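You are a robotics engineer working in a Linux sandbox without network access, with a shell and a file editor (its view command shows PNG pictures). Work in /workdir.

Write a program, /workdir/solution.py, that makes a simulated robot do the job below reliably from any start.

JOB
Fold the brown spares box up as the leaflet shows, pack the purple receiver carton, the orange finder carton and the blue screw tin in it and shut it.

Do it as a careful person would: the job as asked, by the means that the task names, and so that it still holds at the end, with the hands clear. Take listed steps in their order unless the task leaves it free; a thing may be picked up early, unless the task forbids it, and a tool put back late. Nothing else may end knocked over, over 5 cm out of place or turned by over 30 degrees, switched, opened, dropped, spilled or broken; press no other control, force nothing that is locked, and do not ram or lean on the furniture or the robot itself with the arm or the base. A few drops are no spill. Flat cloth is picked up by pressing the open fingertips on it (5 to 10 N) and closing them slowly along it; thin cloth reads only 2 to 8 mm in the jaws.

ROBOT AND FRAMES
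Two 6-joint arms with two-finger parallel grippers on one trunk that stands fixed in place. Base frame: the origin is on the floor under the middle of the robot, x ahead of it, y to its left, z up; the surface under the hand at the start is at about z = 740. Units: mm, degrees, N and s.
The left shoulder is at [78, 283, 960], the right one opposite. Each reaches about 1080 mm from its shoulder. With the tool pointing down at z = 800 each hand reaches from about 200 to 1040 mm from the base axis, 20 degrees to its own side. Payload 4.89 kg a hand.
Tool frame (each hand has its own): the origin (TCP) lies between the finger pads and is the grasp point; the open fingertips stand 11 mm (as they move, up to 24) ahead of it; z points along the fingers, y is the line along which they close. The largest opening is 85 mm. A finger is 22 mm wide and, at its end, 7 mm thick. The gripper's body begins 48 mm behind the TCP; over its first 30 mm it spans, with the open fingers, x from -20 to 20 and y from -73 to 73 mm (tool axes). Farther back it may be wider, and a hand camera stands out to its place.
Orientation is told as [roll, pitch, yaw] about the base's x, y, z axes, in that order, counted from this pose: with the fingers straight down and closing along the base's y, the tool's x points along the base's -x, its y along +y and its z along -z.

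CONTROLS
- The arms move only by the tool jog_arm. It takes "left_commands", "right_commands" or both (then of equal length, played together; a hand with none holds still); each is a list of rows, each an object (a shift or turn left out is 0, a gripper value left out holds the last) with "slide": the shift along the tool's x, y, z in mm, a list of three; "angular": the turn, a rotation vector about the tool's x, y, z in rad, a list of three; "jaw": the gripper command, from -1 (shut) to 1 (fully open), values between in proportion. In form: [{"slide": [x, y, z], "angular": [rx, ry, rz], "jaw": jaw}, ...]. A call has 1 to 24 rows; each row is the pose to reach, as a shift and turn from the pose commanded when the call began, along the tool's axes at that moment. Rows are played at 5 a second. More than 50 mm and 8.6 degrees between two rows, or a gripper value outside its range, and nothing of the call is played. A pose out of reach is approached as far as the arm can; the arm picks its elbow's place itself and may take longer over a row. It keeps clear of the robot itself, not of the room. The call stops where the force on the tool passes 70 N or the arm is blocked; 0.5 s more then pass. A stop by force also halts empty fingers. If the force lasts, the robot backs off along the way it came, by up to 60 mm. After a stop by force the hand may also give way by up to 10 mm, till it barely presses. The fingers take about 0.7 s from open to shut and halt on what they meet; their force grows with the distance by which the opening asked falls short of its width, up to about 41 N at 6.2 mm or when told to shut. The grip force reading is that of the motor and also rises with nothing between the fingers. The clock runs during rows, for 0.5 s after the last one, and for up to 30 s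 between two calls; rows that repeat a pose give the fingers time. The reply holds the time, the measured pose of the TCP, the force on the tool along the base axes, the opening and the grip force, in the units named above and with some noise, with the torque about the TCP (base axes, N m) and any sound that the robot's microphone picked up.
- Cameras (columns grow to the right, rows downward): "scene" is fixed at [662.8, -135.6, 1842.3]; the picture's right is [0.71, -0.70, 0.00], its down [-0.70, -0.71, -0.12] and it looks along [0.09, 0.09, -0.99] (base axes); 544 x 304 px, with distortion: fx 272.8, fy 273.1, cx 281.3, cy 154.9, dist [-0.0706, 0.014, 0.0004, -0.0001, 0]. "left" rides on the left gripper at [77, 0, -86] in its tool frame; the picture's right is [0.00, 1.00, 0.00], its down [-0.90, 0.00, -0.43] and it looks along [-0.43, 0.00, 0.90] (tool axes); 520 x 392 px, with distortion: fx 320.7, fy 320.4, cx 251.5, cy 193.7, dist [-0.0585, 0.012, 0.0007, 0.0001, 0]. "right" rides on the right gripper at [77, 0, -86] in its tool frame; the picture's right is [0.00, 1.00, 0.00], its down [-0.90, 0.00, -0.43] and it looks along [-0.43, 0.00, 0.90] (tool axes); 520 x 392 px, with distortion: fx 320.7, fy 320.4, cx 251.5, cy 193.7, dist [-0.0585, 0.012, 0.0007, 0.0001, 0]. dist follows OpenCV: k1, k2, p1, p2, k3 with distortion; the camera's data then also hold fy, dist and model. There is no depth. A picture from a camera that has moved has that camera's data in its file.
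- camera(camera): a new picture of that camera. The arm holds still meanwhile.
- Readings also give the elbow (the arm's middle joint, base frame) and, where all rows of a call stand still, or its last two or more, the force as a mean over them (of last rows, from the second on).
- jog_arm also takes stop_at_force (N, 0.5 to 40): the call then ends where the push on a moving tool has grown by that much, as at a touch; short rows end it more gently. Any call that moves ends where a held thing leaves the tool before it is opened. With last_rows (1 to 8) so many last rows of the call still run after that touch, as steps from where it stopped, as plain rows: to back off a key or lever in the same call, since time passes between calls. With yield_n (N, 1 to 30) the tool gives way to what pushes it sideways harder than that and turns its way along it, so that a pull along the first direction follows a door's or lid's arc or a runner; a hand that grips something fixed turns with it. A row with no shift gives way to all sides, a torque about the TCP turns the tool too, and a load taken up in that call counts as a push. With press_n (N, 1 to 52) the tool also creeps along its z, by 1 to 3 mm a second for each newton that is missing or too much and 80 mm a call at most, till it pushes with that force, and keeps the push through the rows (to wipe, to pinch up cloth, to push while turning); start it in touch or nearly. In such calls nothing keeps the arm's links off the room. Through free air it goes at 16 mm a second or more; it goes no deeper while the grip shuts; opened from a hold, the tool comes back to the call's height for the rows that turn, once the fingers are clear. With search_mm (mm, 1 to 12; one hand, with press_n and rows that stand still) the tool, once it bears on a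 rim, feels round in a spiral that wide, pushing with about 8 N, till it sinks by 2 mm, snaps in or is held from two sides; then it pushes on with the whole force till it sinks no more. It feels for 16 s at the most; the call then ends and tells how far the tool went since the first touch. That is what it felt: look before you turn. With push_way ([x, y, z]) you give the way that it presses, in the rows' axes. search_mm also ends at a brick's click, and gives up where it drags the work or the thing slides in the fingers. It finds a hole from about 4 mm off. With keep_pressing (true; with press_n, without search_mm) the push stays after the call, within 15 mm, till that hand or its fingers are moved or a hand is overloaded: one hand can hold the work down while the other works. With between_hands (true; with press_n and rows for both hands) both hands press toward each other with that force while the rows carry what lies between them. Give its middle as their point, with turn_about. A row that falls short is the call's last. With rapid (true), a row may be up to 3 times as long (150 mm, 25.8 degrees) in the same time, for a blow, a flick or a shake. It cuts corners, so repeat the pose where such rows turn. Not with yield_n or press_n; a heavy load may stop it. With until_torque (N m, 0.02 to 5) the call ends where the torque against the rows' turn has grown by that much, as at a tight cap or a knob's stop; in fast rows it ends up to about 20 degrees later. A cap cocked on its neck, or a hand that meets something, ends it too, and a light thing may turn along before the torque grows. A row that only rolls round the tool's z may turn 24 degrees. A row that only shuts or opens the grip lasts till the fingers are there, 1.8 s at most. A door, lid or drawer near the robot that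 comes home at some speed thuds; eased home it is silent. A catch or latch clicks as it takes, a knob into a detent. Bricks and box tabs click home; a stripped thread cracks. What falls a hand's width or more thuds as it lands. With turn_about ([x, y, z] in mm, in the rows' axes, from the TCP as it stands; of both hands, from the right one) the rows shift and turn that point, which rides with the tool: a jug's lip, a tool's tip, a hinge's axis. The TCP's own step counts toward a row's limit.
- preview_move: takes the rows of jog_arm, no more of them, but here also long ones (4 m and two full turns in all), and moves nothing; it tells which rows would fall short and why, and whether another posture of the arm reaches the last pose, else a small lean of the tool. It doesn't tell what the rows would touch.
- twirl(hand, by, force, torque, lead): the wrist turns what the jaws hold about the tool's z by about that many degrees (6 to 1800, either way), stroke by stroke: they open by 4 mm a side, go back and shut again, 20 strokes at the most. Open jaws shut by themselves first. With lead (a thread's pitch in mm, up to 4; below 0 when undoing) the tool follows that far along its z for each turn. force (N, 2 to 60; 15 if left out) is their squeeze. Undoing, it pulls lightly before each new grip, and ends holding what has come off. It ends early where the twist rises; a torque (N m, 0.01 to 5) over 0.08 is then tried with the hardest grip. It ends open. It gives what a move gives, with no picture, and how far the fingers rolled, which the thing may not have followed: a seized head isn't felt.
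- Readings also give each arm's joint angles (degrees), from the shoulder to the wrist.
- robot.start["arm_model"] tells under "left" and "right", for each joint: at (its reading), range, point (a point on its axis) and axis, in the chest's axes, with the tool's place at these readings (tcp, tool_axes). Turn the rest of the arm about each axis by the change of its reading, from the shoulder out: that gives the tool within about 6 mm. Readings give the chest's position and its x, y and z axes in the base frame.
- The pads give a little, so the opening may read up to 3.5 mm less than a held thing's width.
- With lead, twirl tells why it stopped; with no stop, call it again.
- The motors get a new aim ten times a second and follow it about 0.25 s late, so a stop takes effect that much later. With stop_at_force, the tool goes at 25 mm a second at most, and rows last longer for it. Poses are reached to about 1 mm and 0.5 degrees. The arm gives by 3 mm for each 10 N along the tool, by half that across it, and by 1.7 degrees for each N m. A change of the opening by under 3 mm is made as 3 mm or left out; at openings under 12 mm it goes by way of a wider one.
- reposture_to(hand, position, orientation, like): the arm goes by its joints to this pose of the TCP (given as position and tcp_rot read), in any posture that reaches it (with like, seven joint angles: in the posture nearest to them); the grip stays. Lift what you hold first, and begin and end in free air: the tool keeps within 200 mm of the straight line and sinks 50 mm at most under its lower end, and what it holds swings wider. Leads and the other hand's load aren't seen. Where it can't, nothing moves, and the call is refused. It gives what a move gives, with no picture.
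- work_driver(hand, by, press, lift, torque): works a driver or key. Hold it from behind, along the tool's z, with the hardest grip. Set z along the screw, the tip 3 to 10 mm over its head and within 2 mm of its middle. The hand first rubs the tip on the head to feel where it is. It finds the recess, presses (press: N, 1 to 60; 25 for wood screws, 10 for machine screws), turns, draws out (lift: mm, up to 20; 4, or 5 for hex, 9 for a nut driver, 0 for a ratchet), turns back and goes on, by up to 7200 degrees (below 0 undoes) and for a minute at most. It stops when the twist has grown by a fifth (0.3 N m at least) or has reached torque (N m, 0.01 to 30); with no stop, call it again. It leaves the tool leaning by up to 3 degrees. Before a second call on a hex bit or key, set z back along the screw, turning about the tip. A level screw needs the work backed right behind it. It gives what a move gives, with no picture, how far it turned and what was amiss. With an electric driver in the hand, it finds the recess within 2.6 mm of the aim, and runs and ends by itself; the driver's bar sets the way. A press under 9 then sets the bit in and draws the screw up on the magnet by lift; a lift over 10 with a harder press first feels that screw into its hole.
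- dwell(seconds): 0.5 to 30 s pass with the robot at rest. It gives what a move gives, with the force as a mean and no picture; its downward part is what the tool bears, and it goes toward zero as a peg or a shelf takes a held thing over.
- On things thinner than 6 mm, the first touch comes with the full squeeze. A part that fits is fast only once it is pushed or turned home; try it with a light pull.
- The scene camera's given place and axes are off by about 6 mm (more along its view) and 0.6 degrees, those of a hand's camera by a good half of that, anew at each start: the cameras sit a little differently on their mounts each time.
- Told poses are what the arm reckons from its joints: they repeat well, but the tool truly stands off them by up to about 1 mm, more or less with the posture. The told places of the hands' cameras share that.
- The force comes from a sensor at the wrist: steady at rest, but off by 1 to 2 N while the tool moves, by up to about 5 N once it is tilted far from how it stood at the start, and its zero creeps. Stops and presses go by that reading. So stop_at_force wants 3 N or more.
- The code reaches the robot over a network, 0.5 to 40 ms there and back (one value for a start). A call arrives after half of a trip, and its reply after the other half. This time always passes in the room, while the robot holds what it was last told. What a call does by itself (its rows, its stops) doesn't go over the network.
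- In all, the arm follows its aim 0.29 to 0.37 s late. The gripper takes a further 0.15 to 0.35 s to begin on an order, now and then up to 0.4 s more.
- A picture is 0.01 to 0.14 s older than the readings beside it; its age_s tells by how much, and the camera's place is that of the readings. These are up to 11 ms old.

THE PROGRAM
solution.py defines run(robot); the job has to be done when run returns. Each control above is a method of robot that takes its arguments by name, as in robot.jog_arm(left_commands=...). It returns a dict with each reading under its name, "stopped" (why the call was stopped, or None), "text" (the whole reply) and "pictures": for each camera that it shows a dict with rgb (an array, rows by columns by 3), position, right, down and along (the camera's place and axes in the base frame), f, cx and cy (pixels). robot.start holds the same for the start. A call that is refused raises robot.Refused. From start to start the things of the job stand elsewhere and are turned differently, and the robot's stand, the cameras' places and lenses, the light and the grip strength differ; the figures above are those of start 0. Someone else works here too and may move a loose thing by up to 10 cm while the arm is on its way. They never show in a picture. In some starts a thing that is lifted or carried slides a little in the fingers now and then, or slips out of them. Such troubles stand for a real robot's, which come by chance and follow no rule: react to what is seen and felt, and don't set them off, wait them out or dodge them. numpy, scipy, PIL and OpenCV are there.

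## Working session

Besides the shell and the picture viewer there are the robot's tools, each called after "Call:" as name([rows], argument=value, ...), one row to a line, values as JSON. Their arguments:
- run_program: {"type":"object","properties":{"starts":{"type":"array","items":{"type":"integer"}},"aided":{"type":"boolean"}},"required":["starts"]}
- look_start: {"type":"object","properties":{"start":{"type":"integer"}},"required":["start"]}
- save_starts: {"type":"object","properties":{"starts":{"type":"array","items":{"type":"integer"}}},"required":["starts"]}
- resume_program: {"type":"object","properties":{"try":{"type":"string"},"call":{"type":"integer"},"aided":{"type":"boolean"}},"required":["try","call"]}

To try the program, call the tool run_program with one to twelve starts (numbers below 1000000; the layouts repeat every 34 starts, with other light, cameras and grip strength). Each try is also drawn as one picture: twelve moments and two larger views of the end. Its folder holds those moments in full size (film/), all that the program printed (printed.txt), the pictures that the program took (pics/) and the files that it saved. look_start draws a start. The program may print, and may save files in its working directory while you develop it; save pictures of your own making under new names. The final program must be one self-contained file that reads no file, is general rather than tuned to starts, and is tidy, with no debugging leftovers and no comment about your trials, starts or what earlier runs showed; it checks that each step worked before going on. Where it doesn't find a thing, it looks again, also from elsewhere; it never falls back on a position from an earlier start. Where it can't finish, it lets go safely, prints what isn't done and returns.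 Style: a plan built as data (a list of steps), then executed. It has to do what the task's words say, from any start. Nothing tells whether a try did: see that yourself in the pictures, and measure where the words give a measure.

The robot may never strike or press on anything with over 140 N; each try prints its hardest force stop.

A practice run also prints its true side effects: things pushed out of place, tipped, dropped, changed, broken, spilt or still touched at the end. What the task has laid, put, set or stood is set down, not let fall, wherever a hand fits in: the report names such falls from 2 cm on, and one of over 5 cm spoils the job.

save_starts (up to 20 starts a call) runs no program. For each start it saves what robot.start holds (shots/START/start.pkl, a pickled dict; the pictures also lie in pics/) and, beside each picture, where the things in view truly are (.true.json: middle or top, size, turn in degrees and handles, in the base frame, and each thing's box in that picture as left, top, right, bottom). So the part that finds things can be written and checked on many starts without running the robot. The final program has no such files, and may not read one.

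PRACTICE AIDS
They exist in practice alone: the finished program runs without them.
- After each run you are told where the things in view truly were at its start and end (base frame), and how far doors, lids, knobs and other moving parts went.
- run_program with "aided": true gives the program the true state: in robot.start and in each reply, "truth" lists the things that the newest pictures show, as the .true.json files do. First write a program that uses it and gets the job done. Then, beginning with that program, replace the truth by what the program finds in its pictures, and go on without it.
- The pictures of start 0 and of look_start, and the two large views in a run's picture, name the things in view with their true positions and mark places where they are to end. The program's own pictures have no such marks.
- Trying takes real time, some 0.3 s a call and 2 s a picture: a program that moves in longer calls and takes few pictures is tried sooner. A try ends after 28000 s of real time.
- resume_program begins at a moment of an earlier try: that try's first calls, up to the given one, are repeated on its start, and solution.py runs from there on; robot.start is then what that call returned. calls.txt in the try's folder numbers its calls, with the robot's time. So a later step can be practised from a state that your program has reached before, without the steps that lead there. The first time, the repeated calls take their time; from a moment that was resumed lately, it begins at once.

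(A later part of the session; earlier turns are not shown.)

```bash
cd /workdir && cat src/10_geometry.py src/20_motion.py
```

```text
import collections
import contextlib
import functools
import heapq
import itertools
import math
import re

import cv2
import numpy as np
from scipy.optimize import least_squares
from scipy.spatial import ConvexHull, cKDTree
from scipy.spatial.distance import cdist
from scipy.spatial.transform import Rotation


class Trouble(Exception):
    """A step cannot be done or did not work."""


# ---------------------------------------------------------------- geometry

def vec(*values):
    return np.array(values, float)


EX, EY, UP = np.eye(3)
TABLE = 740.0
FINGERS_DOWN = np.diag([-1.0, 1.0, -1.0])


def sind(angle):
    return math.sin(math.radians(angle))


def cosd(angle):
    return math.cos(math.radians(angle))


def wrap(angle):
    return (angle + 180) % 360 - 180


def heading(v):
    return math.degrees(math.atan2(v[1], v[0]))


def level(angle):
    """The horizontal unit vector with this heading."""
    return vec(cosd(angle), sind(angle), 0)


def norm(v):
    return math.sqrt(float(np.dot(v, v)))


def unit(v):
    return np.asarray(v, float) / norm(v)


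def cross(a, b):
    return vec(a[1] * b[2] - a[2] * b[1], a[2] * b[0] - a[0] * b[2], a[0] * b[1] - a[1] * b[0])


def turn(axis, angle):
    x, y, z = unit(axis)
    k = np.array([[0, -z, y], [z, 0, -x], [-y, x, 0]])
    return np.eye(3) + sind(angle) * k + (1 - cosd(angle)) * k @ k


def tool_axes(z, x):
    """Tool axes with the fingers along z and the camera's side towards x."""
    z = unit(z)
    x = unit(x - z * np.dot(x, z))
    return np.column_stack([x, cross(z, x), z])


def leaning(x, towards=EX, lean=0.0):
    """Fingers down, then the wrist leant by some degrees towards a horizontal direction."""
    return turn(cross(UP, towards), lean) @ tool_axes(-UP, x)


class Frame:
    """A rigid placement: turns local points into the parent's."""

    def __init__(self, axes=np.eye(3), origin=np.zeros(3)):
        self.axes, self.origin = axes, np.asarray(origin, float)

    def __call__(self, points):
        return np.asarray(points, float) @ self.axes.T + self.origin

    def local(self, points):
        return (np.asarray(points, float) - self.origin) @ self.axes

    def then(self, inner):
        return Frame(self.axes @ inner.axes, self(inner.origin))

    @property
    def yaw(self):
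        return heading(self.axes[:, 0])


def place_of(state):
    """The frame of a thing that stands on the table."""
    return Frame(turn(UP, state['yaw']), (state['x'], state['y'], TABLE))


def apart(one, other):
    """About how far the parts of the box have moved between two places."""
    return math.hypot(one['x'] - other['x'], one['y'] - other['y']) + 2.5 * abs(wrap(one['yaw'] - other['yaw']))


# ---------------------------------------------------------------- the box
# Box frame: origin on the table under the middle of the floor panel, y towards the lid.

CARD = 3.0
SIDE_X, WALL_Y, EAR_Y, WING_X = 86.5, 76.5, 73.4, 81.8
WALL_H, SIDE_H = 48.0, 48.5
TOP_Y, INNER_Y, INNER_END = -124.5, -131.5, -177.0
LID_Y, FLAP_Y, FLAP_END, WING_END = 124.7, 267.8, 307.5, 121.8


def both_halves(half):
    return half + [(-x, y) for x, y in reversed(half)]


def make_panels():
    """name: (parent, point on the crease, folding axis, outline in the flat blank)"""
    panels = {
        'floor': (None, (0, 0), EX, both_halves([(SIDE_X, -WALL_Y), (SIDE_X, WALL_Y)])),
        'front': ('floor', (0, -WALL_Y), -EX, both_halves([(88, TOP_Y), (88, -WALL_Y)])),
        'top': ('front', (0, TOP_Y), -EX, both_halves([(83.5, INNER_Y), (83.5, TOP_Y)])),
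        'inner': ('top', (0, INNER_Y), -EX, both_halves(
            [(29.5, INNER_END), (31.5, -180), (63, -180), (65, INNER_END), (81.5, INNER_END), (83.5, INNER_Y)])),
        'back': ('floor', (0, WALL_Y), EX, both_halves([(SIDE_X, WALL_Y), (SIDE_X, LID_Y)])),
        'lid': ('back', (0, LID_Y), EX, both_halves([(WING_X, LID_Y), (WING_X, FLAP_Y)])),
        'flap': ('lid', (0, FLAP_Y), EX, both_halves([(77, FLAP_Y), (65, FLAP_END)])),
    }
    for s, side in ((1, 'right'), (-1, 'left')):
        halves = {
            'side': ('floor', (SIDE_X, 0), -s * EY,
                     [(SIDE_X, -EAR_Y), (135, -EAR_Y), (135, EAR_Y), (SIDE_X, EAR_Y)]),
            'front ear': (side + ' side', (111, -EAR_Y), -EX,
                          [(90, -EAR_Y), (90, -132.5), (123, -132.5), (133, -112), (133, -EAR_Y)]),
            'back ear': (side + ' side', (111, EAR_Y), EX,
                         [(90, EAR_Y), (133, EAR_Y), (133, 109), (123, 128.5), (90, 128.5)]),
            'wing': ('lid', (WING_X, 196), -s * EY,
                     [(WING_X, 131), (89, 132.5), (98, 138), (107, 148), (115, 161), (WING_END, 176),
                      (WING_END, 246), (WING_X, 261)]),
        }
        for name, (parent, (x, y), axis, outline) in halves.items():
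            panels[side + ' ' + name] = (parent, (s * x, y), axis, [(s * u, v) for u, v in outline])
    return panels


PANELS = make_panels()
NAMED_SIDE = {1: 'right', -1: 'left'}


def panel_frames(folds):
    """For each panel, the placement that takes its flat coordinates into the box frame."""
    frames = {}
    for name, (parent, (x, y), axis, _) in PANELS.items():
        crease, axes = vec(x, y, CARD / 2), turn(axis, folds.get(name, 0.0))
        own = Frame(axes, crease - axes @ crease)
        frames[name] = frames[parent].then(own) if parent else own
    return frames


def along_outline(outline, spacing):
    points = []
    for a, b in zip(np.array(outline, float), np.roll(outline, -1, 0)):
        count = max(1, round(norm(b - a) / spacing))
        points += [a + (b - a) * k / count for k in range(count)]
    return np.array(points)


def panel_points(outline, spacing=9):
    polygon = np.float32(outline)
    low, high = polygon.min(0), polygon.max(0)
    grid = [(x, y) for x in np.arange(low[0], high[0], spacing) for y in np.arange(low[1], high[1], spacing)
            if cv2.pointPolygonTest(polygon, (float(x), float(y)), False) > 0]
    flat = np.vstack([along_outline(outline, spacing / 2), np.reshape(grid, (-1, 2))])
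    return np.column_stack([flat, np.full(len(flat), CARD / 2)])


PANEL_POINTS = {name: panel_points(panel[3]) for name, panel in PANELS.items()}


def box_points(folds, names=PANELS):
    frames = panel_frames(folds)
    return np.vstack([frames[name](PANEL_POINTS[name]) for name in names])


# ---------------------------------------------------------------- the arms

HANDS = {'left': 1, 'right': -1}
OTHER = {'left': 'right', 'right': 'left'}
UPPER_ARM, FOREARM, WRIST_OFFSET, WRIST_LINK, TOOL_LENGTH = 425.0, 392.2, 134.0, 100.0, 242.0
FINGER_HALF_WIDTH, FINGER_THICK, SHUT_HALF_THICK, WIDEST = 11.0, 7.0, 5.7, 85.0
CAMERA_AT = vec(77, 0, -86)
LOAD_BALLS = np.array([(x, y, -6) for x in (-21, 0, 21) for y in (-12, 12)])


def tip_ahead(opening):
    """How far the fingertips stand ahead of the TCP."""
    swing = 37.6 - (WIDEST - opening) / 2
    return 11 + 0.9 * (math.sqrt(57.15 ** 2 - swing ** 2) - 43.04)


class Pose:
    """A hand's pose, given by the point midway between its fingertips."""

    def __init__(self, tip, axes, opening=0.0):
        self.tip, self.axes, self.opening = np.asarray(tip, float), axes, opening

    @property
    def tcp(self):
        return self.tip - self.axes[:, 2] * tip_ahead(self.opening)

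    def shifted(self, by):
        return Pose(self.tip + by, self.axes, self.opening)

    def at_height(self, z):
        return self.shifted(UP * (z - self.tip[2]))

    def opened(self, opening):
        return Pose(self.tip, self.axes, opening)

    def flipped(self):
        return Pose(self.tip, self.axes * vec(-1, -1, 1), self.opening)

    def placed(self, frame):
        return Pose(frame(self.tip), frame.axes @ self.axes, self.opening)


@functools.lru_cache(maxsize=None)
def hand_balls(opening):
    """Balls (x, y, z, radius) in the tool frame that cover the hand; the 12 of the pads come first."""
    tip, gap = tip_ahead(opening), opening / 2
    pads = [(x, s * (gap + 3.5), tip - back, 5.5) for s in (1, -1) for x in (-6, 6) for back in (5.5, 18, 31)]
    links = []
    for s in (1, -1):
        knuckle, root = vec(0, s * (gap + 16), tip - 50), vec(0, s * 54, -60 - opening * 0.28)
        links += [(*(knuckle + (root - knuckle) * k), 14) for k in (0, 0.33, 0.67, 1)]
        links += [(x, s * (gap + 3), tip - 52, 10) for x in (-9, 9)]
    body = [(0, -16, -68, 22), (0, 16, -68, 22), (80, 0, -96, 21), (55, 0, -110, 12), (-48, 0, -100, 23)]
    body += [(0, 0, z, 44) for z in (-112, -145, -180, -220, -260)]
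    return np.array(pads + links + body)


class Posture:
    """How an arm stands for a pose: its reserve of reach, its last joint, and balls that cover it."""

    def __init__(self, shoulder, pose):
        s = np.sign(shoulder[1])
        z = pose.axes[:, 2]
        wrist = pose.tcp - TOOL_LENGTH * z
        out = wrist - shoulder
        facing = heading(out) + s * math.degrees(math.asin(min(1, WRIST_OFFSET / norm(out[:2]))))
        ahead, aside = level(facing), level(facing + 90)
        self.link = unit(cross(z, aside))
        bend = wrist - WRIST_LINK * self.link
        end = bend + s * WRIST_OFFSET * aside
        span = norm(end - shoulder)
        self.reserve = min(UPPER_ARM + FOREARM - span, span - 230)
        self.spin = math.degrees(math.atan2(-z @ cross(self.link, -pose.axes[:, 0]), -self.link @ pose.axes[:, 0]))
        cosine = (UPPER_ARM ** 2 + span ** 2 - FOREARM ** 2) / (2 * UPPER_ARM * span)
        rise = math.atan2(end[2] - shoulder[2], (end - shoulder) @ ahead) + math.acos(min(1, cosine))
        elbow = shoulder + UPPER_ARM * (math.cos(rise) * ahead + math.sin(rise) * UP)
        limbs = ((bend - 20 * self.link, wrist, 4, 44), (end + 22 * s * aside, bend, 5, 44), (end, elbow, 8, 46),
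                 (elbow - 138 * s * aside, shoulder - 138 * s * aside, 6, 62))
        hand = hand_balls(round(pose.opening))
        self.centres = np.vstack([hand[:, :3] @ pose.axes.T + pose.tcp]
                                 + [a + np.outer(np.arange(n) / (n - 1), b - a) for a, b, n, _ in limbs])
        self.radii = np.concatenate([hand[:, 3]] + [np.full(n, r) for _, _, n, r in limbs])

    def possible(self, margin=0):
        return self.reserve > 6 + margin and abs(self.spin) < 166 - margin / 2

    def gap_to(self, centres, radii):
        return float((cdist(self.centres, centres) - radii - self.radii[:, None]).min())


# ---------------------------------------------------------------- moving

ROW_MM, ROW_DEGREES, ROWS_A_CALL = 45.0, 8.0, 24


def in_steps(start, goals, step=ROW_MM):
    """Poses along straight lines through the goals, no farther apart than a row may be."""
    poses = []
    for goal in goals:
        twist = Rotation.from_matrix(start.axes.T @ goal.axes).as_rotvec()
        count = max(1, math.ceil(norm(goal.tip - start.tip) / step), math.ceil(norm(goal.tcp - start.tcp) / ROW_MM),
                    math.ceil(math.degrees(norm(twist)) / ROW_DEGREES))
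        for k in np.arange(1, count + 1) / count:
            poses.append(Pose(start.tip + (goal.tip - start.tip) * k,
                              start.axes @ Rotation.from_rotvec(twist * k).as_matrix(),
                              start.opening + (goal.opening - start.opening) * k))
        start = goal
    return poses


class Arms:
    """Plays poses on the robot and keeps the latest readings."""

    def __init__(self, robot):
        self.robot, self.reply = robot, robot.start
        model, chest = robot.start['arm_model'], vec(*robot.start['chest position'])
        self.shoulder = {hand: chest + model[hand]['point'][0] for hand in HANDS}
        self.aim = {hand: self.measured(hand) for hand in HANDS}
        self.laden = {hand: False for hand in HANDS}

    def measured(self, hand):
        axes = Rotation.from_euler('xyz', self.reply[hand + '_tcp_rot'], degrees=True).as_matrix() @ FINGERS_DOWN
        opening = min(WIDEST, max(0.0, self.reply[hand + '_opening']))
        return Pose(self.reply[hand + '_position'] + axes[:, 2] * tip_ahead(opening), axes, opening)

    def force(self, hand):
        return vec(*self.reply.get(hand + '_mean force', self.reply.get(hand + '_wrist_force')))

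    def grips(self, hand):
        """Whether there is something between the fingers."""
        return self.reply[hand + '_opening'] > 20 and self.reply[hand + '_grasp_force'] > 1.5

    def posture(self, hand, pose=None):
        return Posture(self.shoulder[hand], pose or self.aim[hand])

    def play(self, hand, poses, **options):
        """Plays the poses, one a row. Returns False if the hand was stopped on the way.

        Card that slides off the fingertips also ends a call; that is no reason to stop unless a load was held."""
        if min(pose.tip[2] for pose in poses) < TABLE - 25:
            raise Trouble('a planned pose lies under the table top')
        while poses:
            start, rows = self.aim[hand], []
            for pose in poses[:ROWS_A_CALL]:
                row = {'slide': (start.axes.T @ (pose.tcp - start.tcp)).tolist(),
                       'angular': Rotation.from_matrix(start.axes.T @ pose.axes).as_rotvec().tolist()}
                if not self.laden[hand]:
                    row['jaw'] = min(1.0, 2 * pose.opening / WIDEST - 1)
                rows.append(row)
            self.reply = self.robot.jog_arm(**{hand + '_commands': rows}, **options)
            self.aim[hand] = pose
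            if not self.reply['stopped'] and 'out of reach' not in self.reply['text']:
                poses = poses[ROWS_A_CALL:]
                continue
            self.resume_from_readings(hand)
            slid_off = re.search(r'row (\d+).*held thing left', self.reply['stopped'] or '')
            if self.laden[hand] or not slid_off:
                return False
            poses = in_steps(self.aim[hand], poses[int(slid_off[1]):] or poses[-1:])
        return True

    def resume_from_readings(self, hand):
        now, opening = self.measured(hand), self.aim[hand].opening
        self.aim[hand] = Pose(now.tcp + now.axes[:, 2] * tip_ahead(opening), now.axes, opening)

    def glide(self, hand, *goals, step=ROW_MM):
        if not self.play(hand, in_steps(self.aim[hand], goals, step)):
            raise Trouble(f'the {hand} hand was stopped on its way ({self.reply["stopped"] or "out of reach"})')

    def touch(self, hand, goal, force=4.0, step=4.0):
        """Moves towards the goal until the hand meets something; tells whether it did."""
        return not self.play(hand, in_steps(self.aim[hand], [goal], step), stop_at_force=force)

    def press(self, hand, force, goals=(), step=ROW_MM, keep=False):
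        """Presses straight down, standing still or sliding through the goals."""
        here = self.aim[hand]
        poses = in_steps(here, goals, step) if goals else [here] * 8
        options = {'keep_pressing': True} if keep else {}
        return self.play(hand, poses, press_n=force, push_way=(here.axes.T @ -UP).tolist(), **options)

    def lift_off(self, hand, by):
        """Ends a press by rising, and takes up the hand's pose anew."""
        self.play(hand, in_steps(self.aim[hand], [self.aim[hand].shifted(UP * by)] * 3, 15))
        self.resume_from_readings(hand)

    def wait(self, seconds):
        self.reply = self.robot.dwell(seconds=seconds)

    def swing(self, hand, start, goal):
        """Poses along a straight line that keep the last joint between its start and its goal."""
        spins = [self.posture(hand, pose).spin for pose in (start, goal)]
        tilt = math.degrees(norm(goal.axes[:, 2] - start.axes[:, 2]))
        count = max(1, math.ceil(norm(goal.tip - start.tip) / (ROW_MM - 3)),
                    math.ceil(math.hypot(spins[1] - spins[0], tilt) / (ROW_DEGREES - 1)))
        poses, x = [], start.axes[:, 0]
        for k in np.arange(1, count + 1) / count:
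            z = unit(start.axes[:, 2] * (1 - k) + goal.axes[:, 2] * k)
            pose = Pose(start.tip * (1 - k) + goal.tip * k, tool_axes(z, x), start.opening * (1 - k) + goal.opening * k)
            pose.axes = turn(-z, spins[0] * (1 - k) + spins[1] * k - self.posture(hand, pose).spin) @ pose.axes
            poses.append(pose)
            x = pose.axes[:, 0]
        return poses
```

```bash
cd /workdir && cat src/60_steps.py
```

```text
# ---------------------------------------------------------------- the steps

SIGNS = (1, -1)
LID_SPOTS = [(x, y, CARD) for x in (0, -30, 30) for y in (-25, 0)]
RIM_HOLD = (0, -72.5, 51), 45, 270, 1


def corner(point, out, lean=0.0, facing=1):
    """A shut fingertip with its corner at the point, standing on the side 'out' of it and leaning that way."""
    return Pose(point + FINGER_HALF_WIDTH * (out * cosd(lean) - UP * sind(lean)), leaning(facing * out, out, lean))


def front_pad(facing, y, z, lean, opening):
    """Open fingers that close along the box's y and lean to its front, with the front pad's tip at (y, z)."""
    across = vec(0, cosd(lean), sind(lean))
    return Pose(vec(0, y, z) + across * opening / 2, leaning(facing * EX, -EY, lean), opening)


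class Step:
    """One step on the box. A variant is a tuple that begins with what speaks against it."""

    label = ''
    outcome = {}
    mishaps = []
    scans = {}
    target = eye = rests_on = None

    def demand(self, bench, state):
        raise NotImplementedError

    def perform(self, bench, eyes, hand, variant):
        raise NotImplementedError

    def worked(self, state):
        raise NotImplementedError

    def check(self, bench, eyes, hand):
        bench.state.update(self.outcome)
        eyes.look(hand, self.target, self.eye, self.scans, [self.outcome] + self.mishaps)
        return self.worked(bench.state)

    @staticmethod
    def approach(bench, hand, way):
        way = [pose.placed(bench.box) for pose in thinned(way)]
        bench.travel(hand, way[0], way[1:])

    @staticmethod
    def follow(bench, hand, poses, step=ROW_MM):
        bench.arms.glide(hand, *(pose.placed(bench.box) for pose in poses), step=step)


class Lift(Step):
    """A shut fingertip prises a flat panel up by its cut edge, then gets behind it and pushes it over."""

    crease = out = reach = dwell = None
    radius = prise_to = bite = None

    def at(self, facing, across, z, lean=0.0):
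        return corner(self.crease + self.out * across + UP * z, self.out, lean, facing)

    def lies_low(self, state):
        raise NotImplementedError

    def way(self, state, variant):
        raise NotImplementedError

    def retreat(self, way):
        raise NotImplementedError

    def bear_on_edge(self, bench, hand, facing):
        """Feels for the card's top and then its edge, and bears on that. Returns how far they are off the plan."""
        arms, out = bench.arms, bench.box.axes @ self.out
        over, start = (self.at(facing, self.reach + by, 0).placed(bench.box) for by in (-6, 7))
        arms.glide(hand, over.shifted(UP * 12))
        if not arms.touch(hand, over.shifted(-UP), 3):
            raise Trouble('the fingertip does not meet the card')
        top = arms.measured(hand).tip[2]
        rise = np.clip(top - TABLE - CARD, -1.5, 1) - 1.5
        arms.glide(hand, over.at_height(top + 3), start.at_height(top + 3), *[start.shifted(UP * rise)] * 2)
        arms.glide(hand, *[start.shifted(UP * rise - out * 8)] * 2, step=4)
        for _ in range(7):
            short = self.bite - arms.force(hand) @ out
            if short < 2:
                break
            arms.play(hand, [arms.aim[hand].shifted(-out * min(3, short / STIFFNESS))] * 2)
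        return self.out * np.clip((arms.measured(hand).tip - start.tip) @ out + 7, -5, 5) + UP * (rise + 1)

    def prise(self, bench, hand, facing):
        """Bends the edge up by friction, far enough for it to stay off the table. Returns its offset from the plan."""
        arms, arc = bench.arms, []
        for a in range(5, self.prise_to + 1, 5):
            r = self.radius - self.bite / STIFFNESS - 0.1 * a
            arc.append((self.reach - self.radius + r * cosd(a), 0.5 + (r + 2) * sind(a)))
        for _ in range(3):
            offset = self.bear_on_edge(bench, hand, facing)
            self.follow(bench, hand, [self.at(facing, *point).shifted(offset) for point in arc + arc[-1:]])
            held = norm(arms.force(hand)) > 2.5
            self.follow(bench, hand, [self.at(facing, self.reach + 10, arc[-1][1]).shifted(offset)], step=10)
            if held:
                break
        return offset

    def perform(self, bench, eyes, hand, variant):
        way = self.way(bench.state, variant)
        self.approach(bench, hand, way)
        if self.lies_low(bench.state):
            offset = self.prise(bench, hand, variant[1])
            way = [pose.shifted(offset) for pose in way]
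        self.follow(bench, hand, way[1:2] * 2 + way[2:3] * 2 + way[2:])
        if norm(bench.arms.force(hand)) > 2.5:
            bench.arms.wait(self.dwell)
        self.follow(bench, hand, self.retreat(way), step=20)


class Crease(Lift):
    """Bends a single panel so far over that it springs back to where it should stand."""

    prise_to, bite = 40, 19.0

    def __init__(self, name, crease, out, reach, spots, over, dwell, least, rest):
        self.label, self.name = f'fold the {name} up', name
        self.crease, self.out, self.spots = vec(*crease, 0), out, spots
        self.reach = self.radius = reach
        self.over, self.dwell, self.least = over, dwell, least
        self.outcome, self.scans, self.mishaps = {name: rest}, {name: (0, 120)}, [{name: 0}]
        self.target = self.crease - out * (45 if rest > 80 else 0)
        self.eye = self.target + UP * 290

    def lies_low(self, state):
        return state[self.name] < 40

    def way(self, state, variant):
        final_lean, facing = variant
        r = self.reach * sind(50)
        if self.lies_low(state):
            points = [(self.reach + 7, 1.5)]
            for a in range(5, 51, 5):
                rho = self.reach - 4 - 0.08 * a
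                points.append((rho * cosd(a) + 1.5 * sind(a), rho * sind(a) - 1.5 * cosd(a) + 0.08 * a))
        else:
            points = [(self.reach, r - 10), (self.reach * cosd(50), r - 4)]
        points += [(self.reach * cosd(a) - 2, r) for a in (65, 78)]
        points += [(r * cosd(a) + 1.5 * sind(a), 1.5 + r * sind(a) - 1.5 * cosd(a), min(5 * k, final_lean))
                   for k, a in enumerate(np.linspace(95, self.over, 7))]
        return [self.at(facing, *point) for point in [(points[0][0], HOVER)] + points]

    def retreat(self, way):
        clear = way[-7].shifted(self.out * 40 + UP * 5)
        return way[-2:-8:-1] + [clear, clear.at_height(HOVER)]

    def demand(self, bench, state):
        states = [{**state, self.name: angle} for angle in (90, (90 + self.over) / 2, self.over)]
        return Demand(for_both({variant: self.way(state, variant) for variant in itertools.product((0, 10), (1, -1))}),
                      holds_on(self.spots, *states))

    def worked(self, state):
        short = self.least - state[self.name]
        if 0 < short < 30:
            self.over, self.dwell = min(172, self.over + (short + 3) / 0.6), min(30, self.dwell + 8)
        return short <= 0


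def floor_spots(s):
    return [(-s * x, y, CARD) for x in (35, 55) for y in (0, -40, 40)]


def side_wall(s):
    side = NAMED_SIDE[s]
    step = Crease(side + ' side', (s * SIDE_X, 0), s * EX, SIDE_H, floor_spots(s), over=162, dwell=20, least=80, rest=92)
    for ear in (side + ' front ear', side + ' back ear'):
        step.outcome[ear], step.scans[ear], step.mishaps[0][ear] = -38, (-60, 30), 0
    return step


def lid_wing(s):
    spots = [(-s * x, y, CARD) for x in (25, 50) for y in (205, 170, 235)]
    return Crease(NAMED_SIDE[s] + ' wing', (s * WING_X, 205), s * EX, WING_END - WING_X, spots,
                  over=166, dwell=7, least=82, rest=94)


def lid_flap():
    """The flap is only half creased: its spring against the front wall is what keeps the lid shut."""
    spots = [(x, y, CARD) for x in (0, -30, 30) for y in (150, 180)]
    return Crease('flap', (0, FLAP_Y), EY, FLAP_END - FLAP_Y, spots, over=112, dwell=0.5, least=42, rest=54)


class Ear(Step):
    """A shut fingertip sweeps round an ear's crease and takes the ear along."""

    def __init__(self, s, end):
        self.s, self.end, self.side = s, end, NAMED_SIDE[s] + ' side'
        self.name = NAMED_SIDE[s] + (' front ear' if end < 0 else ' back ear')
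        self.label = f'turn the {self.name} in'
        self.outcome, self.scans = {self.name: 82}, {self.name: (-50, 120), self.side: (60, 110)}
        self.target = vec(s * 45, end * 30, 0)
        self.eye = self.target + UP * 290

    def way(self, state, variant, start=-56):
        s, end, axes = self.s, self.end, leaning(level(variant[1]))
        crease = vec(s * (SIDE_X + 20 / math.tan(math.radians(state[self.side]))), end * EAR_Y, 14)
        poses = []
        for a in np.linspace(start, 160, 14):
            along, behind = vec(-s * sind(a), end * cosd(a), 0), vec(s * cosd(a), end * sind(a), 0)
            stand_off = 1.5 + FINGER_HALF_WIDTH * abs(behind @ axes[:, 0]) + SHUT_HALF_THICK * abs(behind @ axes[:, 1])
            poses.append(Pose(crease + 37 * along + stand_off * behind, axes))
        return [poses[0].at_height(HOVER)] + poses

    def demand(self, bench, state):
        ways = {(cost, facing): self.way(state, (cost, facing)) for cost, facing in ((0, 0), (0, 180), (5, 90), (5, 270))}
        return Demand(for_both(ways), holds_on(floor_spots(self.s), *({**state, self.name: a} for a in (90, 160))))

    def perform(self, bench, eyes, hand, variant):
        way = self.way(bench.state, variant)
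        self.approach(bench, hand, way)
        self.follow(bench, hand, way[1:])
        back = self.way(bench.state, variant, start=34)
        self.follow(bench, hand, back[-2:2:-2] + [back[3].at_height(HOVER)])

    def worked(self, state):
        return state[self.name] > 66


FRONT_SPOTS = [(0, 50, CARD), (0, 35, CARD)]
FRONT_SCANS = {'front': (0, 96), 'top': (0, 100), 'inner': (0, 110)}


class FrontWall(Lift):
    """Stands the front wall up against the ears, bends its top over them and presses that crease flat."""

    label = 'stand the front wall up'
    crease, out, reach, dwell = vec(0, -WALL_Y, 0), -EY, -INNER_END - WALL_Y, 10
    radius, prise_to, bite = 49.0, 50, 14.0
    outcome, scans = {'front': 52, 'top': 50, 'inner': 15}, FRONT_SCANS
    mishaps = [{'front': 0, 'top': 0, 'inner': 0}]
    target, eye = vec(0, -50, 0), vec(0, -50, 320)

    def lies_low(self, state):
        return state['front'] < 22

    def way(self, state, variant):
        if self.lies_low(state):
            points = [(108, 2, 0), (102, 7, 15), (93, 7, 15), (86, 14, 22), (78, 22, 29), (69, 30, 35), (59, 37, 35),
                      (48, 43, 35), (37, 49, 29), (26, 54, 22), (15, 58, 15), (5, 60, 8), (-4, 62, 0)]
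        else:
            points = [(110, 13, 0)] + [(38 * cosd(a) + 1.5, 38 * sind(a), 0) for a in range(20, 91, 10)] + [(1, 62, 0)]
        points += [(-21 * sind(a), 49.5 + 21 * cosd(a), 0) for a in range(30, 91, 15)] + [(-22, z, 0) for z in (44, 39)]
        return [self.at(variant[1], *point) for point in [(110, HOVER, 0)] + points]

    def retreat(self, way):
        return [way[-1].shifted(vec(0, y, z)) for y, z in ((0, 16), (-5, 30), (-35, 60), (-60, 80))]

    def demand(self, bench, state):
        return Demand(for_both({(0, facing): self.way(state, (0, facing)) for facing in SIGNS}),
                      holds_on(FRONT_SPOTS, state, {**state, 'front': 90, 'top': 70, 'inner': 20}))

    def worked(self, state):
        return state['front'] > 35 and state['front'] + state['top'] + state['inner'] > 75


class InnerWall(Step):
    """One pad backs the front wall while the other rolls the inner wall down over the ears, into its slots."""

    label = 'roll the inner wall in'
    outcome, scans = {'front': 90, 'top': 80, 'inner': 100}, {'front': (30, 96)}
    target, eye = vec(0, -30, 0), vec(0, -30, 300)

    @staticmethod
    def way(state, variant):
        outer_pad = functools.partial(front_pad, variant[1])

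        def on_wall(angle, off):
            return -WALL_Y - 40 * cosd(angle) - off * sind(angle), 1.5 + 40 * sind(angle) - off * cosd(angle)

        wall = min(state['front'], 60)
        first = outer_pad(*on_wall(wall, 11), 45, 80)
        poses = [first.shifted(-first.axes[:, 2] * 60), first]
        poses += [outer_pad(*on_wall(a, 1.5), 48, w) for a, w in zip(np.linspace(wall, 88, 6), np.linspace(80, 74, 6))]
        # The front wall stays just short of upright: past that it swings the ears into the inner wall's way.
        roll = [(45, 48, 60), (45, 48, 45), (44, 32, 45), (43, 16, 43), (40, 2, 40), (32, 0, 36), (24, 0, 32)]
        close = [(6, 0, 31), (7, 0, 26), (9, 0, 21), (11, 0, 16), (13, 0, 12), (15, 0, 8), (3, 0, 8)]
        return poses + [outer_pad(-WALL_Y - off, *row) for off, rows in ((3.5, roll), (2, close)) for row in rows]

    def demand(self, bench, state):
        return Demand(for_both({(0, facing): self.way(state, (0, facing)) for facing in (1, -1)}),
                      holds_on(FRONT_SPOTS, state, {**state, 'front': 90, 'top': 90, 'inner': 0}))

    def perform(self, bench, eyes, hand, variant):
        way = self.way(bench.state, variant)
        self.approach(bench, hand, way)
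        self.follow(bench, hand, way[1:8])
        for pose in way[8:]:
            self.follow(bench, hand, [pose] * 3, step=7)
            if bench.arms.measured(hand).opening > pose.opening + 8:
                self.follow(bench, hand, [pose.opened(70)] * 4)
                raise Trouble('the inner wall jams between the fingers')
        pinch = way[-1].shifted(EY)
        self.follow(bench, hand, [pinch.opened(0)] * 4)
        loose = pinch.opened(30).shifted(UP * 3)
        self.follow(bench, hand, [loose] * 4 + [loose.at_height(HOVER)])

    def worked(self, state):
        if state['front'] < 80:
            state.update(top=50, inner=55)
        return state['front'] >= 80


class Tabs(Step):
    """A shut fingertip presses the top of the front wall down until both tabs are home."""

    label = 'press the tabs home'
    outcome, scans = {'front': 90, 'top': 92, 'inner': 87}, {'front': (30, 96)}
    target, eye = vec(0, -10, 0), vec(0, -10, 320)

    def __init__(self, rests_on):
        self.rests_on, self.height = rests_on, math.inf

    @staticmethod
    def way(variant):
        return [Pose(vec(0, -72, z), leaning(variant[1] * EY)) for z in (HOVER, 60, 45)]

    def demand(self, bench, state):
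        return Demand(for_both({(0, facing): self.way((0, facing)) for facing in (1, -1)}))

    def perform(self, bench, eyes, hand, variant):
        arms, way = bench.arms, self.way(variant)
        self.approach(bench, hand, way)
        self.follow(bench, hand, way[1:2])
        if not arms.touch(hand, way[2].placed(bench.box)):
            raise Trouble('the fingertip misses the top of the front wall')
        arms.press(hand, 15)
        arms.press(hand, 30)
        self.height = arms.measured(hand).tip[2] - TABLE
        arms.lift_off(hand, 40)

    def worked(self, state):
        return state['front'] >= 80 and self.height < 53.5


class RaiseLid(Step):
    """Takes the lid by one of its wings and swings it up about the back wall's crease."""

    label = 'lift the lid off the table'
    outcome, scans = {'back': 22}, {'back': (0, 80), 'lid': (-10, 30)}
    target, eye = vec(0, 100, 0), vec(0, 60, 380)

    @staticmethod
    def way(variant):
        _, lean, by, s, facing = variant
        grip = Pose(vec(s * WING_X, 205, 14), leaning(facing * EY, EY, lean), 30)
        return [grip.shifted(-grip.axes[:, 2] * 70), grip] + [
            grip.opened(0).placed(panel_frames({'back': a})['back']) for a in np.linspace(0, by, 14)]

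    def demand(self, bench, state):
        variants = [(cost, lean, by, s, facing) for cost, lean, by in ((0, 30, 70), (4, 25, 60), (6, 10, 60))
                    for s in (1, -1) for facing in (1, -1)]
        flat = {**state, 'back': 0}
        return Demand(for_both({variant: self.way(variant) for variant in variants}),
                      holds_on(LID_SPOTS, flat, {**state, 'back': 70}))

    def perform(self, bench, eyes, hand, variant):
        way = self.way(variant)
        self.approach(bench, hand, way)
        self.follow(bench, hand, way[1:2], step=20)
        self.follow(bench, hand, way[2:3] * 4)
        self.follow(bench, hand, way[3:])
        bench.arms.wait(10)
        self.follow(bench, hand, way[-2:-8:-1])
        loose = way[-7].opened(30)
        self.follow(bench, hand, [loose] * 4)
        self.follow(bench, hand, [loose.shifted(-loose.axes[:, 2] * 70)])

    def worked(self, state):
        return state['back'] > 11


def behind_lid(state):
    """A shut fingertip's way from behind the raised lid up to where the back wall stands upright."""
    reach = FLAP_Y + CARD / 2 - WALL_Y
    back = box_points(state)[:, 1].max() + 12
    arc = [vec(0, WALL_Y + reach * cosd(a) + 1.5, reach * sind(a) - 30) for a in np.linspace(14, 90, 12)]
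    arc = [point for point in arc if point[1] < back]
    start = vec(0, back, max(12, arc[0][2] - 15))
    return [corner(point, EY) for point in [start + UP * 60, start] + arc]


class BackWall(Step):
    """Pushes the lid up from behind until the back wall stands against the ears."""

    label = 'stand the back wall up'
    outcome, scans = {'back': 45}, {'back': (0, 90), 'lid': (-10, 30)}
    target, eye = vec(0, 30, 0), vec(0, -10, 360)

    def demand(self, bench, state):
        return Demand(for_both({(0,): behind_lid(state)}), holds_on(LID_SPOTS, state, {**state, 'back': 90}))

    def perform(self, bench, eyes, hand, variant):
        way = behind_lid(bench.state)
        self.approach(bench, hand, way)
        self.follow(bench, hand, way[1:])
        bench.arms.wait(6)
        back = behind_lid({**bench.state, 'back': 30})
        self.follow(bench, hand, back[-2:0:-1] + back[:1])

    def worked(self, state):
        return state['back'] > 25


def on_lid(along, lid):
    return panel_frames({'back': 90, 'lid': lid})['lid'](vec(0, LID_Y + along, 0))


def on_flap(along, lid, flap):
    return panel_frames({'back': 90, 'lid': lid, 'flap': flap})['flap'](vec(0, FLAP_Y + along, 0))


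class Shut(Step):
    """One hand pushes the lid over and then backs the box. The other tucks the flap in with its front fingertip
    and pushes the lid down with the rear one."""

    label = 'shut the lid'
    outcome = {'back': 88, 'lid': 91, 'flap': 86, 'left wing': 90, 'right wing': 90}
    mishaps = [{'back': back, 'lid': lid, 'flap': 56} for back, lid in ((45, 10), (50, 40))]
    scans = {'lid': (0, 100), 'back': (20, 94)}
    target = vec(0, 0, 30)
    over = [corner(on_lid(121 - max(0, a - 20) * 0.16, a), EY, max(0, a - 20) * 0.44) for a in range(5, 71, 5)]
    backstop = corner(vec(0, WALL_Y + 1.5, 38), EY, 20)
    off_rim, aside = holding_pose(*RIM_HOLD).shifted(vec(0, -62, 17)), vec(0, -40, 25)

    @staticmethod
    def ajar(state):
        """Whether the flap already rests on the front wall."""
        return state['back'] + state['lid'] > 155

    def tuck(self, state, facing):
        stroke = [(71, min(state['flap'], 65), 0, 38, 34), (70, 70, 1, 38, 34), (70, 85, 2, 40, 38),
                  (70, 100, 3, 40, 42), (72, 104, 4, 40, 42), (75, 104, 4, 38, 42), (77.5, 102, 4, 36, 42)]
        if self.ajar(state):
            stroke = [(73, 88, -3, 40, 42), (73, 106, 4, 40, 42), (75, 106, 4, 38, 42), (77.5, 104, 4, 36, 42)]
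        return [front_pad(facing, *(on_flap(22, lid, flap) + EY * push)[1:], lean, opening)
                for lid, flap, push, lean, opening in stroke]

    def demand(self, bench, state):
        duets = {}
        for facing in SIGNS:
            tuck = self.tuck(state, facing)
            duets[0, facing] = [(self.backstop, pose) for pose in (tuck[0], tuck[-1], front_pad(facing, -75, 57, -8, 54))]
        if self.ajar(state):
            return Demand(for_both(dict.fromkeys(duets, [self.backstop.shifted(UP * 50), self.backstop])), duets=duets)
        for facing in SIGNS:
            first = self.tuck(state, facing)[0]
            duets[0, facing] += [(self.over[-1], pose) for pose in (self.off_rim, first.shifted(self.aside), first)]
        return Demand(for_both(dict.fromkeys(duets, behind_lid(state) + self.over[:10])),
                      {RIM_HOLD: holding_pose(*RIM_HOLD)}, 20, duets)

    def push_over(self, bench, hand, first):
        """Brings the lid down to where the other hand, which lets go of the rim meanwhile, takes the flap."""
        arms, helper = bench.arms, OTHER[hand]
        way = behind_lid(bench.state) + self.over[:10]
        self.approach(bench, hand, way)
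        self.follow(bench, hand, way[1:])
        bench.holder = bench.hold_key = None
        arms.lift_off(helper, 16)
        self.follow(bench, helper, [self.off_rim], step=25)
        self.follow(bench, hand, self.over[10:])
        arms.glide(helper, *arms.swing(helper, arms.aim[helper], first.shifted(self.aside).placed(bench.box)))
        self.follow(bench, helper, [first], step=15)
        self.follow(bench, hand, [self.over[-1].shifted(vec(0, 8, 20)), self.backstop.shifted(vec(0, 14, 50))])

    def perform(self, bench, eyes, hand, variant):
        arms, helper, facing = bench.arms, OTHER[hand], variant[1]
        tuck = self.tuck(bench.state, facing)
        if self.ajar(bench.state):
            self.approach(bench, helper, [tuck[0].shifted(self.aside), tuck[0]])
            self.follow(bench, helper, tuck[:1], step=15)
            bench.travel(hand, self.backstop.shifted(vec(0, 14, 50)).placed(bench.box), park=False)
        else:
            self.push_over(bench, hand, tuck[0])
        self.follow(bench, hand, [self.backstop.shifted(vec(0, 14, 0))])
        self.follow(bench, hand, [self.backstop], step=5)
        for pose in tuck[1:]:
            self.follow(bench, helper, [pose] * 2, step=5)
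        y, z = on_flap(22, 77.5, 102)[1:] + (4, 0)
        if not arms.touch(helper, front_pad(facing, y, z, 12, 42).placed(bench.box), 9, 2):
            self.follow(bench, helper, [front_pad(facing, y - 12, z - 2, 12, 54)] * 3)
            arms.touch(helper, front_pad(facing, -75, 57.5, -8, 54).placed(bench.box), 12, 2)
            arms.wait(12)
        up = arms.aim[helper].opened(54).shifted(bench.box.axes @ vec(0, -4, 50))
        arms.glide(helper, up, step=15)
        self.follow(bench, hand, [self.backstop.shifted(vec(0, 20, 0)), self.backstop.shifted(vec(0, 20, 70))], step=15)
        arms.wait(5)

    def check(self, bench, eyes, hand):
        near = np.sign(bench.box.local(bench.arms.shoulder[hand])[0])
        self.eye = vec(near * 170, -30, 330)
        return super().check(bench, eyes, hand)

    def worked(self, state):
        return state['back'] > 80 and state['back'] + state['lid'] > 174


class Pack(Step):
    """Takes a thing across its width and sets it down on the floor of the box."""

    def __init__(self, item, x, y, yaw):
        self.item, self.label = item, f'pack the {item.name}'
        self.seat = Frame(turn(UP, yaw), (x, y, CARD))

    def grip(self, variant, spare=22):
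        lean, towards, facing = variant[0] * 2, variant[1], variant[2]
        return Pose(UP * (3 + FINGER_HALF_WIDTH * sind(lean)), leaning(facing * EX, towards * EX, lean),
                    self.item.size[1] + spare)

    def pick(self, bench, hand, variant):
        """The best pose in which this hand can take the item in this variant, or None."""
        things, walls, state = bench.things(but=self.item), bench.card(above=2 * CARD), bench.items[self.item]
        in_box = (abs(bench.box.local(place_of(state).origin)[:2]) < (SIDE_X, WALL_Y)).all()
        grip = self.grip(variant, 12).shifted(UP * CARD) if in_box else self.grip(variant)
        seat = bench.arms.posture(hand, grip.placed(bench.box.then(self.seat)))
        turns = [(a, 0) for a in range(0, 360, 30)] if self.item.round else itertools.product((0, 180), (0, -15, 15))
        choices = []
        for turned, skew in turns:
            pose = grip.placed(place_of({**state, 'yaw': state['yaw'] + turned + skew}))
            low, high = bench.room_for(hand, [pose, pose.shifted(UP * 100)], things, margin=-4) or (None, None)
            if low and min(low.reserve, high.reserve) > 10 and gap_between(low.centres, low.radii, walls) > 0:
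                choices.append((min(low.reserve, high.reserve, 50) - abs(low.spin - seat.spin) / 10 - 4 * abs(skew), pose))
        return max(choices, key=lambda choice: choice[0], default=(0, None))[1]

    def demand(self, bench, state):
        ways, card = {}, cKDTree(box_points(state))
        for variant in itertools.product((0, 12, 20), (1, -1), (1, -1)):
            pose = self.grip(variant, 10).placed(self.seat)
            if hand_gap(pose, card) > -2 and hand_gap(pose.shifted(UP * 65), card) > CARD_GAP:
                ways.update({(hand, variant): [pose.shifted(UP * 65), pose] for hand in HANDS
                             if self.pick(bench, hand, variant)})
        return Demand(ways)

    def home_in(self, bench, eyes, hand, variant):
        """Hovers over the item until a picture shows it right under the hand."""
        item = self.item
        for _ in range(4):
            pick = self.pick(bench, hand, variant)
            if not pick:
                raise Trouble(f'the {item.name} is out of the {hand} hand\'s reach')
            bench.travel(hand, pick.shifted(UP * 100), [pick])
            picture, before = eyes.picture(hand), bench.items[item]
            place = eyes.find_item(item, picture, (before['x'], before['y']))
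            if not place:
                raise Trouble(f'the {item.name} is not where it was')
            place['yaw'] = before['yaw'] + wrap(2 * (place['yaw'] - before['yaw'])) / 2
            fitted, match = item.body.fit([picture], place, reaches=(10, 5))
            bench.items[item] = fitted if match > 0.5 else place
            if norm((place_of(before).origin - place_of(place).origin)) < 20:
                return self.pick(bench, hand, variant) or pick
        raise Trouble(f'the {item.name} does not stay put')

    def take(self, bench, hand, pick):
        arms, item = bench.arms, self.item
        del bench.items[item]
        bench.travel(hand, pick.shifted(UP * 28))
        if arms.touch(hand, pick, 6, 5):
            raise Trouble(f'the fingers come down on the {item.name}')
        arms.glide(hand, *[pick.opened(item.size[1] - 3)] * 5)
        if not arms.grips(hand):
            raise Trouble(f'the fingers do not find the {item.name}')
        arms.laden[hand] = True
        arms.glide(hand, arms.aim[hand].shifted(UP * 35), step=15)

    def set_down(self, bench, hand, pose):
        """Carries the item to the pose and lets go of it, unless something is in the way; tells whether it did."""
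        arms, width = bench.arms, self.item.size[1]
        pose = pose.opened(width - 3)
        bench.travel(hand, pose.shifted(UP * 68), [pose])
        if not arms.grips(hand):
            raise Trouble(f'the {self.item.name} has slipped out')
        arms.touch(hand, pose.shifted(UP * -2.5), 4)
        if arms.aim[hand].tip[2] > pose.tip[2] + 14:
            arms.glide(hand, pose.shifted(UP * 68), step=15)
            return False
        arms.laden[hand] = False
        loose = arms.aim[hand].opened(width + 9)
        arms.glide(hand, *[loose] * 4)
        arms.glide(hand, loose.shifted(UP * 75), step=20)
        return True

    def perform(self, bench, eyes, hand, variant):
        pick = self.home_in(bench, eyes, hand, variant)
        self.take(bench, hand, pick)
        if not self.set_down(bench, hand, self.grip(variant).placed(bench.box.then(self.seat))):
            self.set_down(bench, hand, pick)
            raise Trouble(f'something is in the way of the {self.item.name}')

    def check(self, bench, eyes, hand):
        """Looks into the box. The item has to lie clear of the lid's flaps, and at its seat if it can be moved."""
        item, middle = self.item, vec(0, -10, 0)
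        for rise in (320, 380):
            picture = eyes.view_box(hand, middle, middle + UP * rise, ['floor'])
            eyes.measure(picture, {})
            place = eyes.find_item(item, picture, bench.box.origin, 110)
            if place:
                bench.items[item] = place
                break
        else:
            eyes.find_items([item])
        top = bench.box.local(place_of(bench.items[item])(item.points))
        within = abs(top[:, 0]).max() < 76 and -60 < top[:, 1].min() and top[:, 1].max() < 72
        seated = norm((top.mean(0) - self.seat.origin)[:2]) < 10
        if not within or (not seated and self.demand(bench, bench.state).ways):
            return False
        del bench.items[item]
        bench.contents.append(top + UP * CARD)
        return True
```

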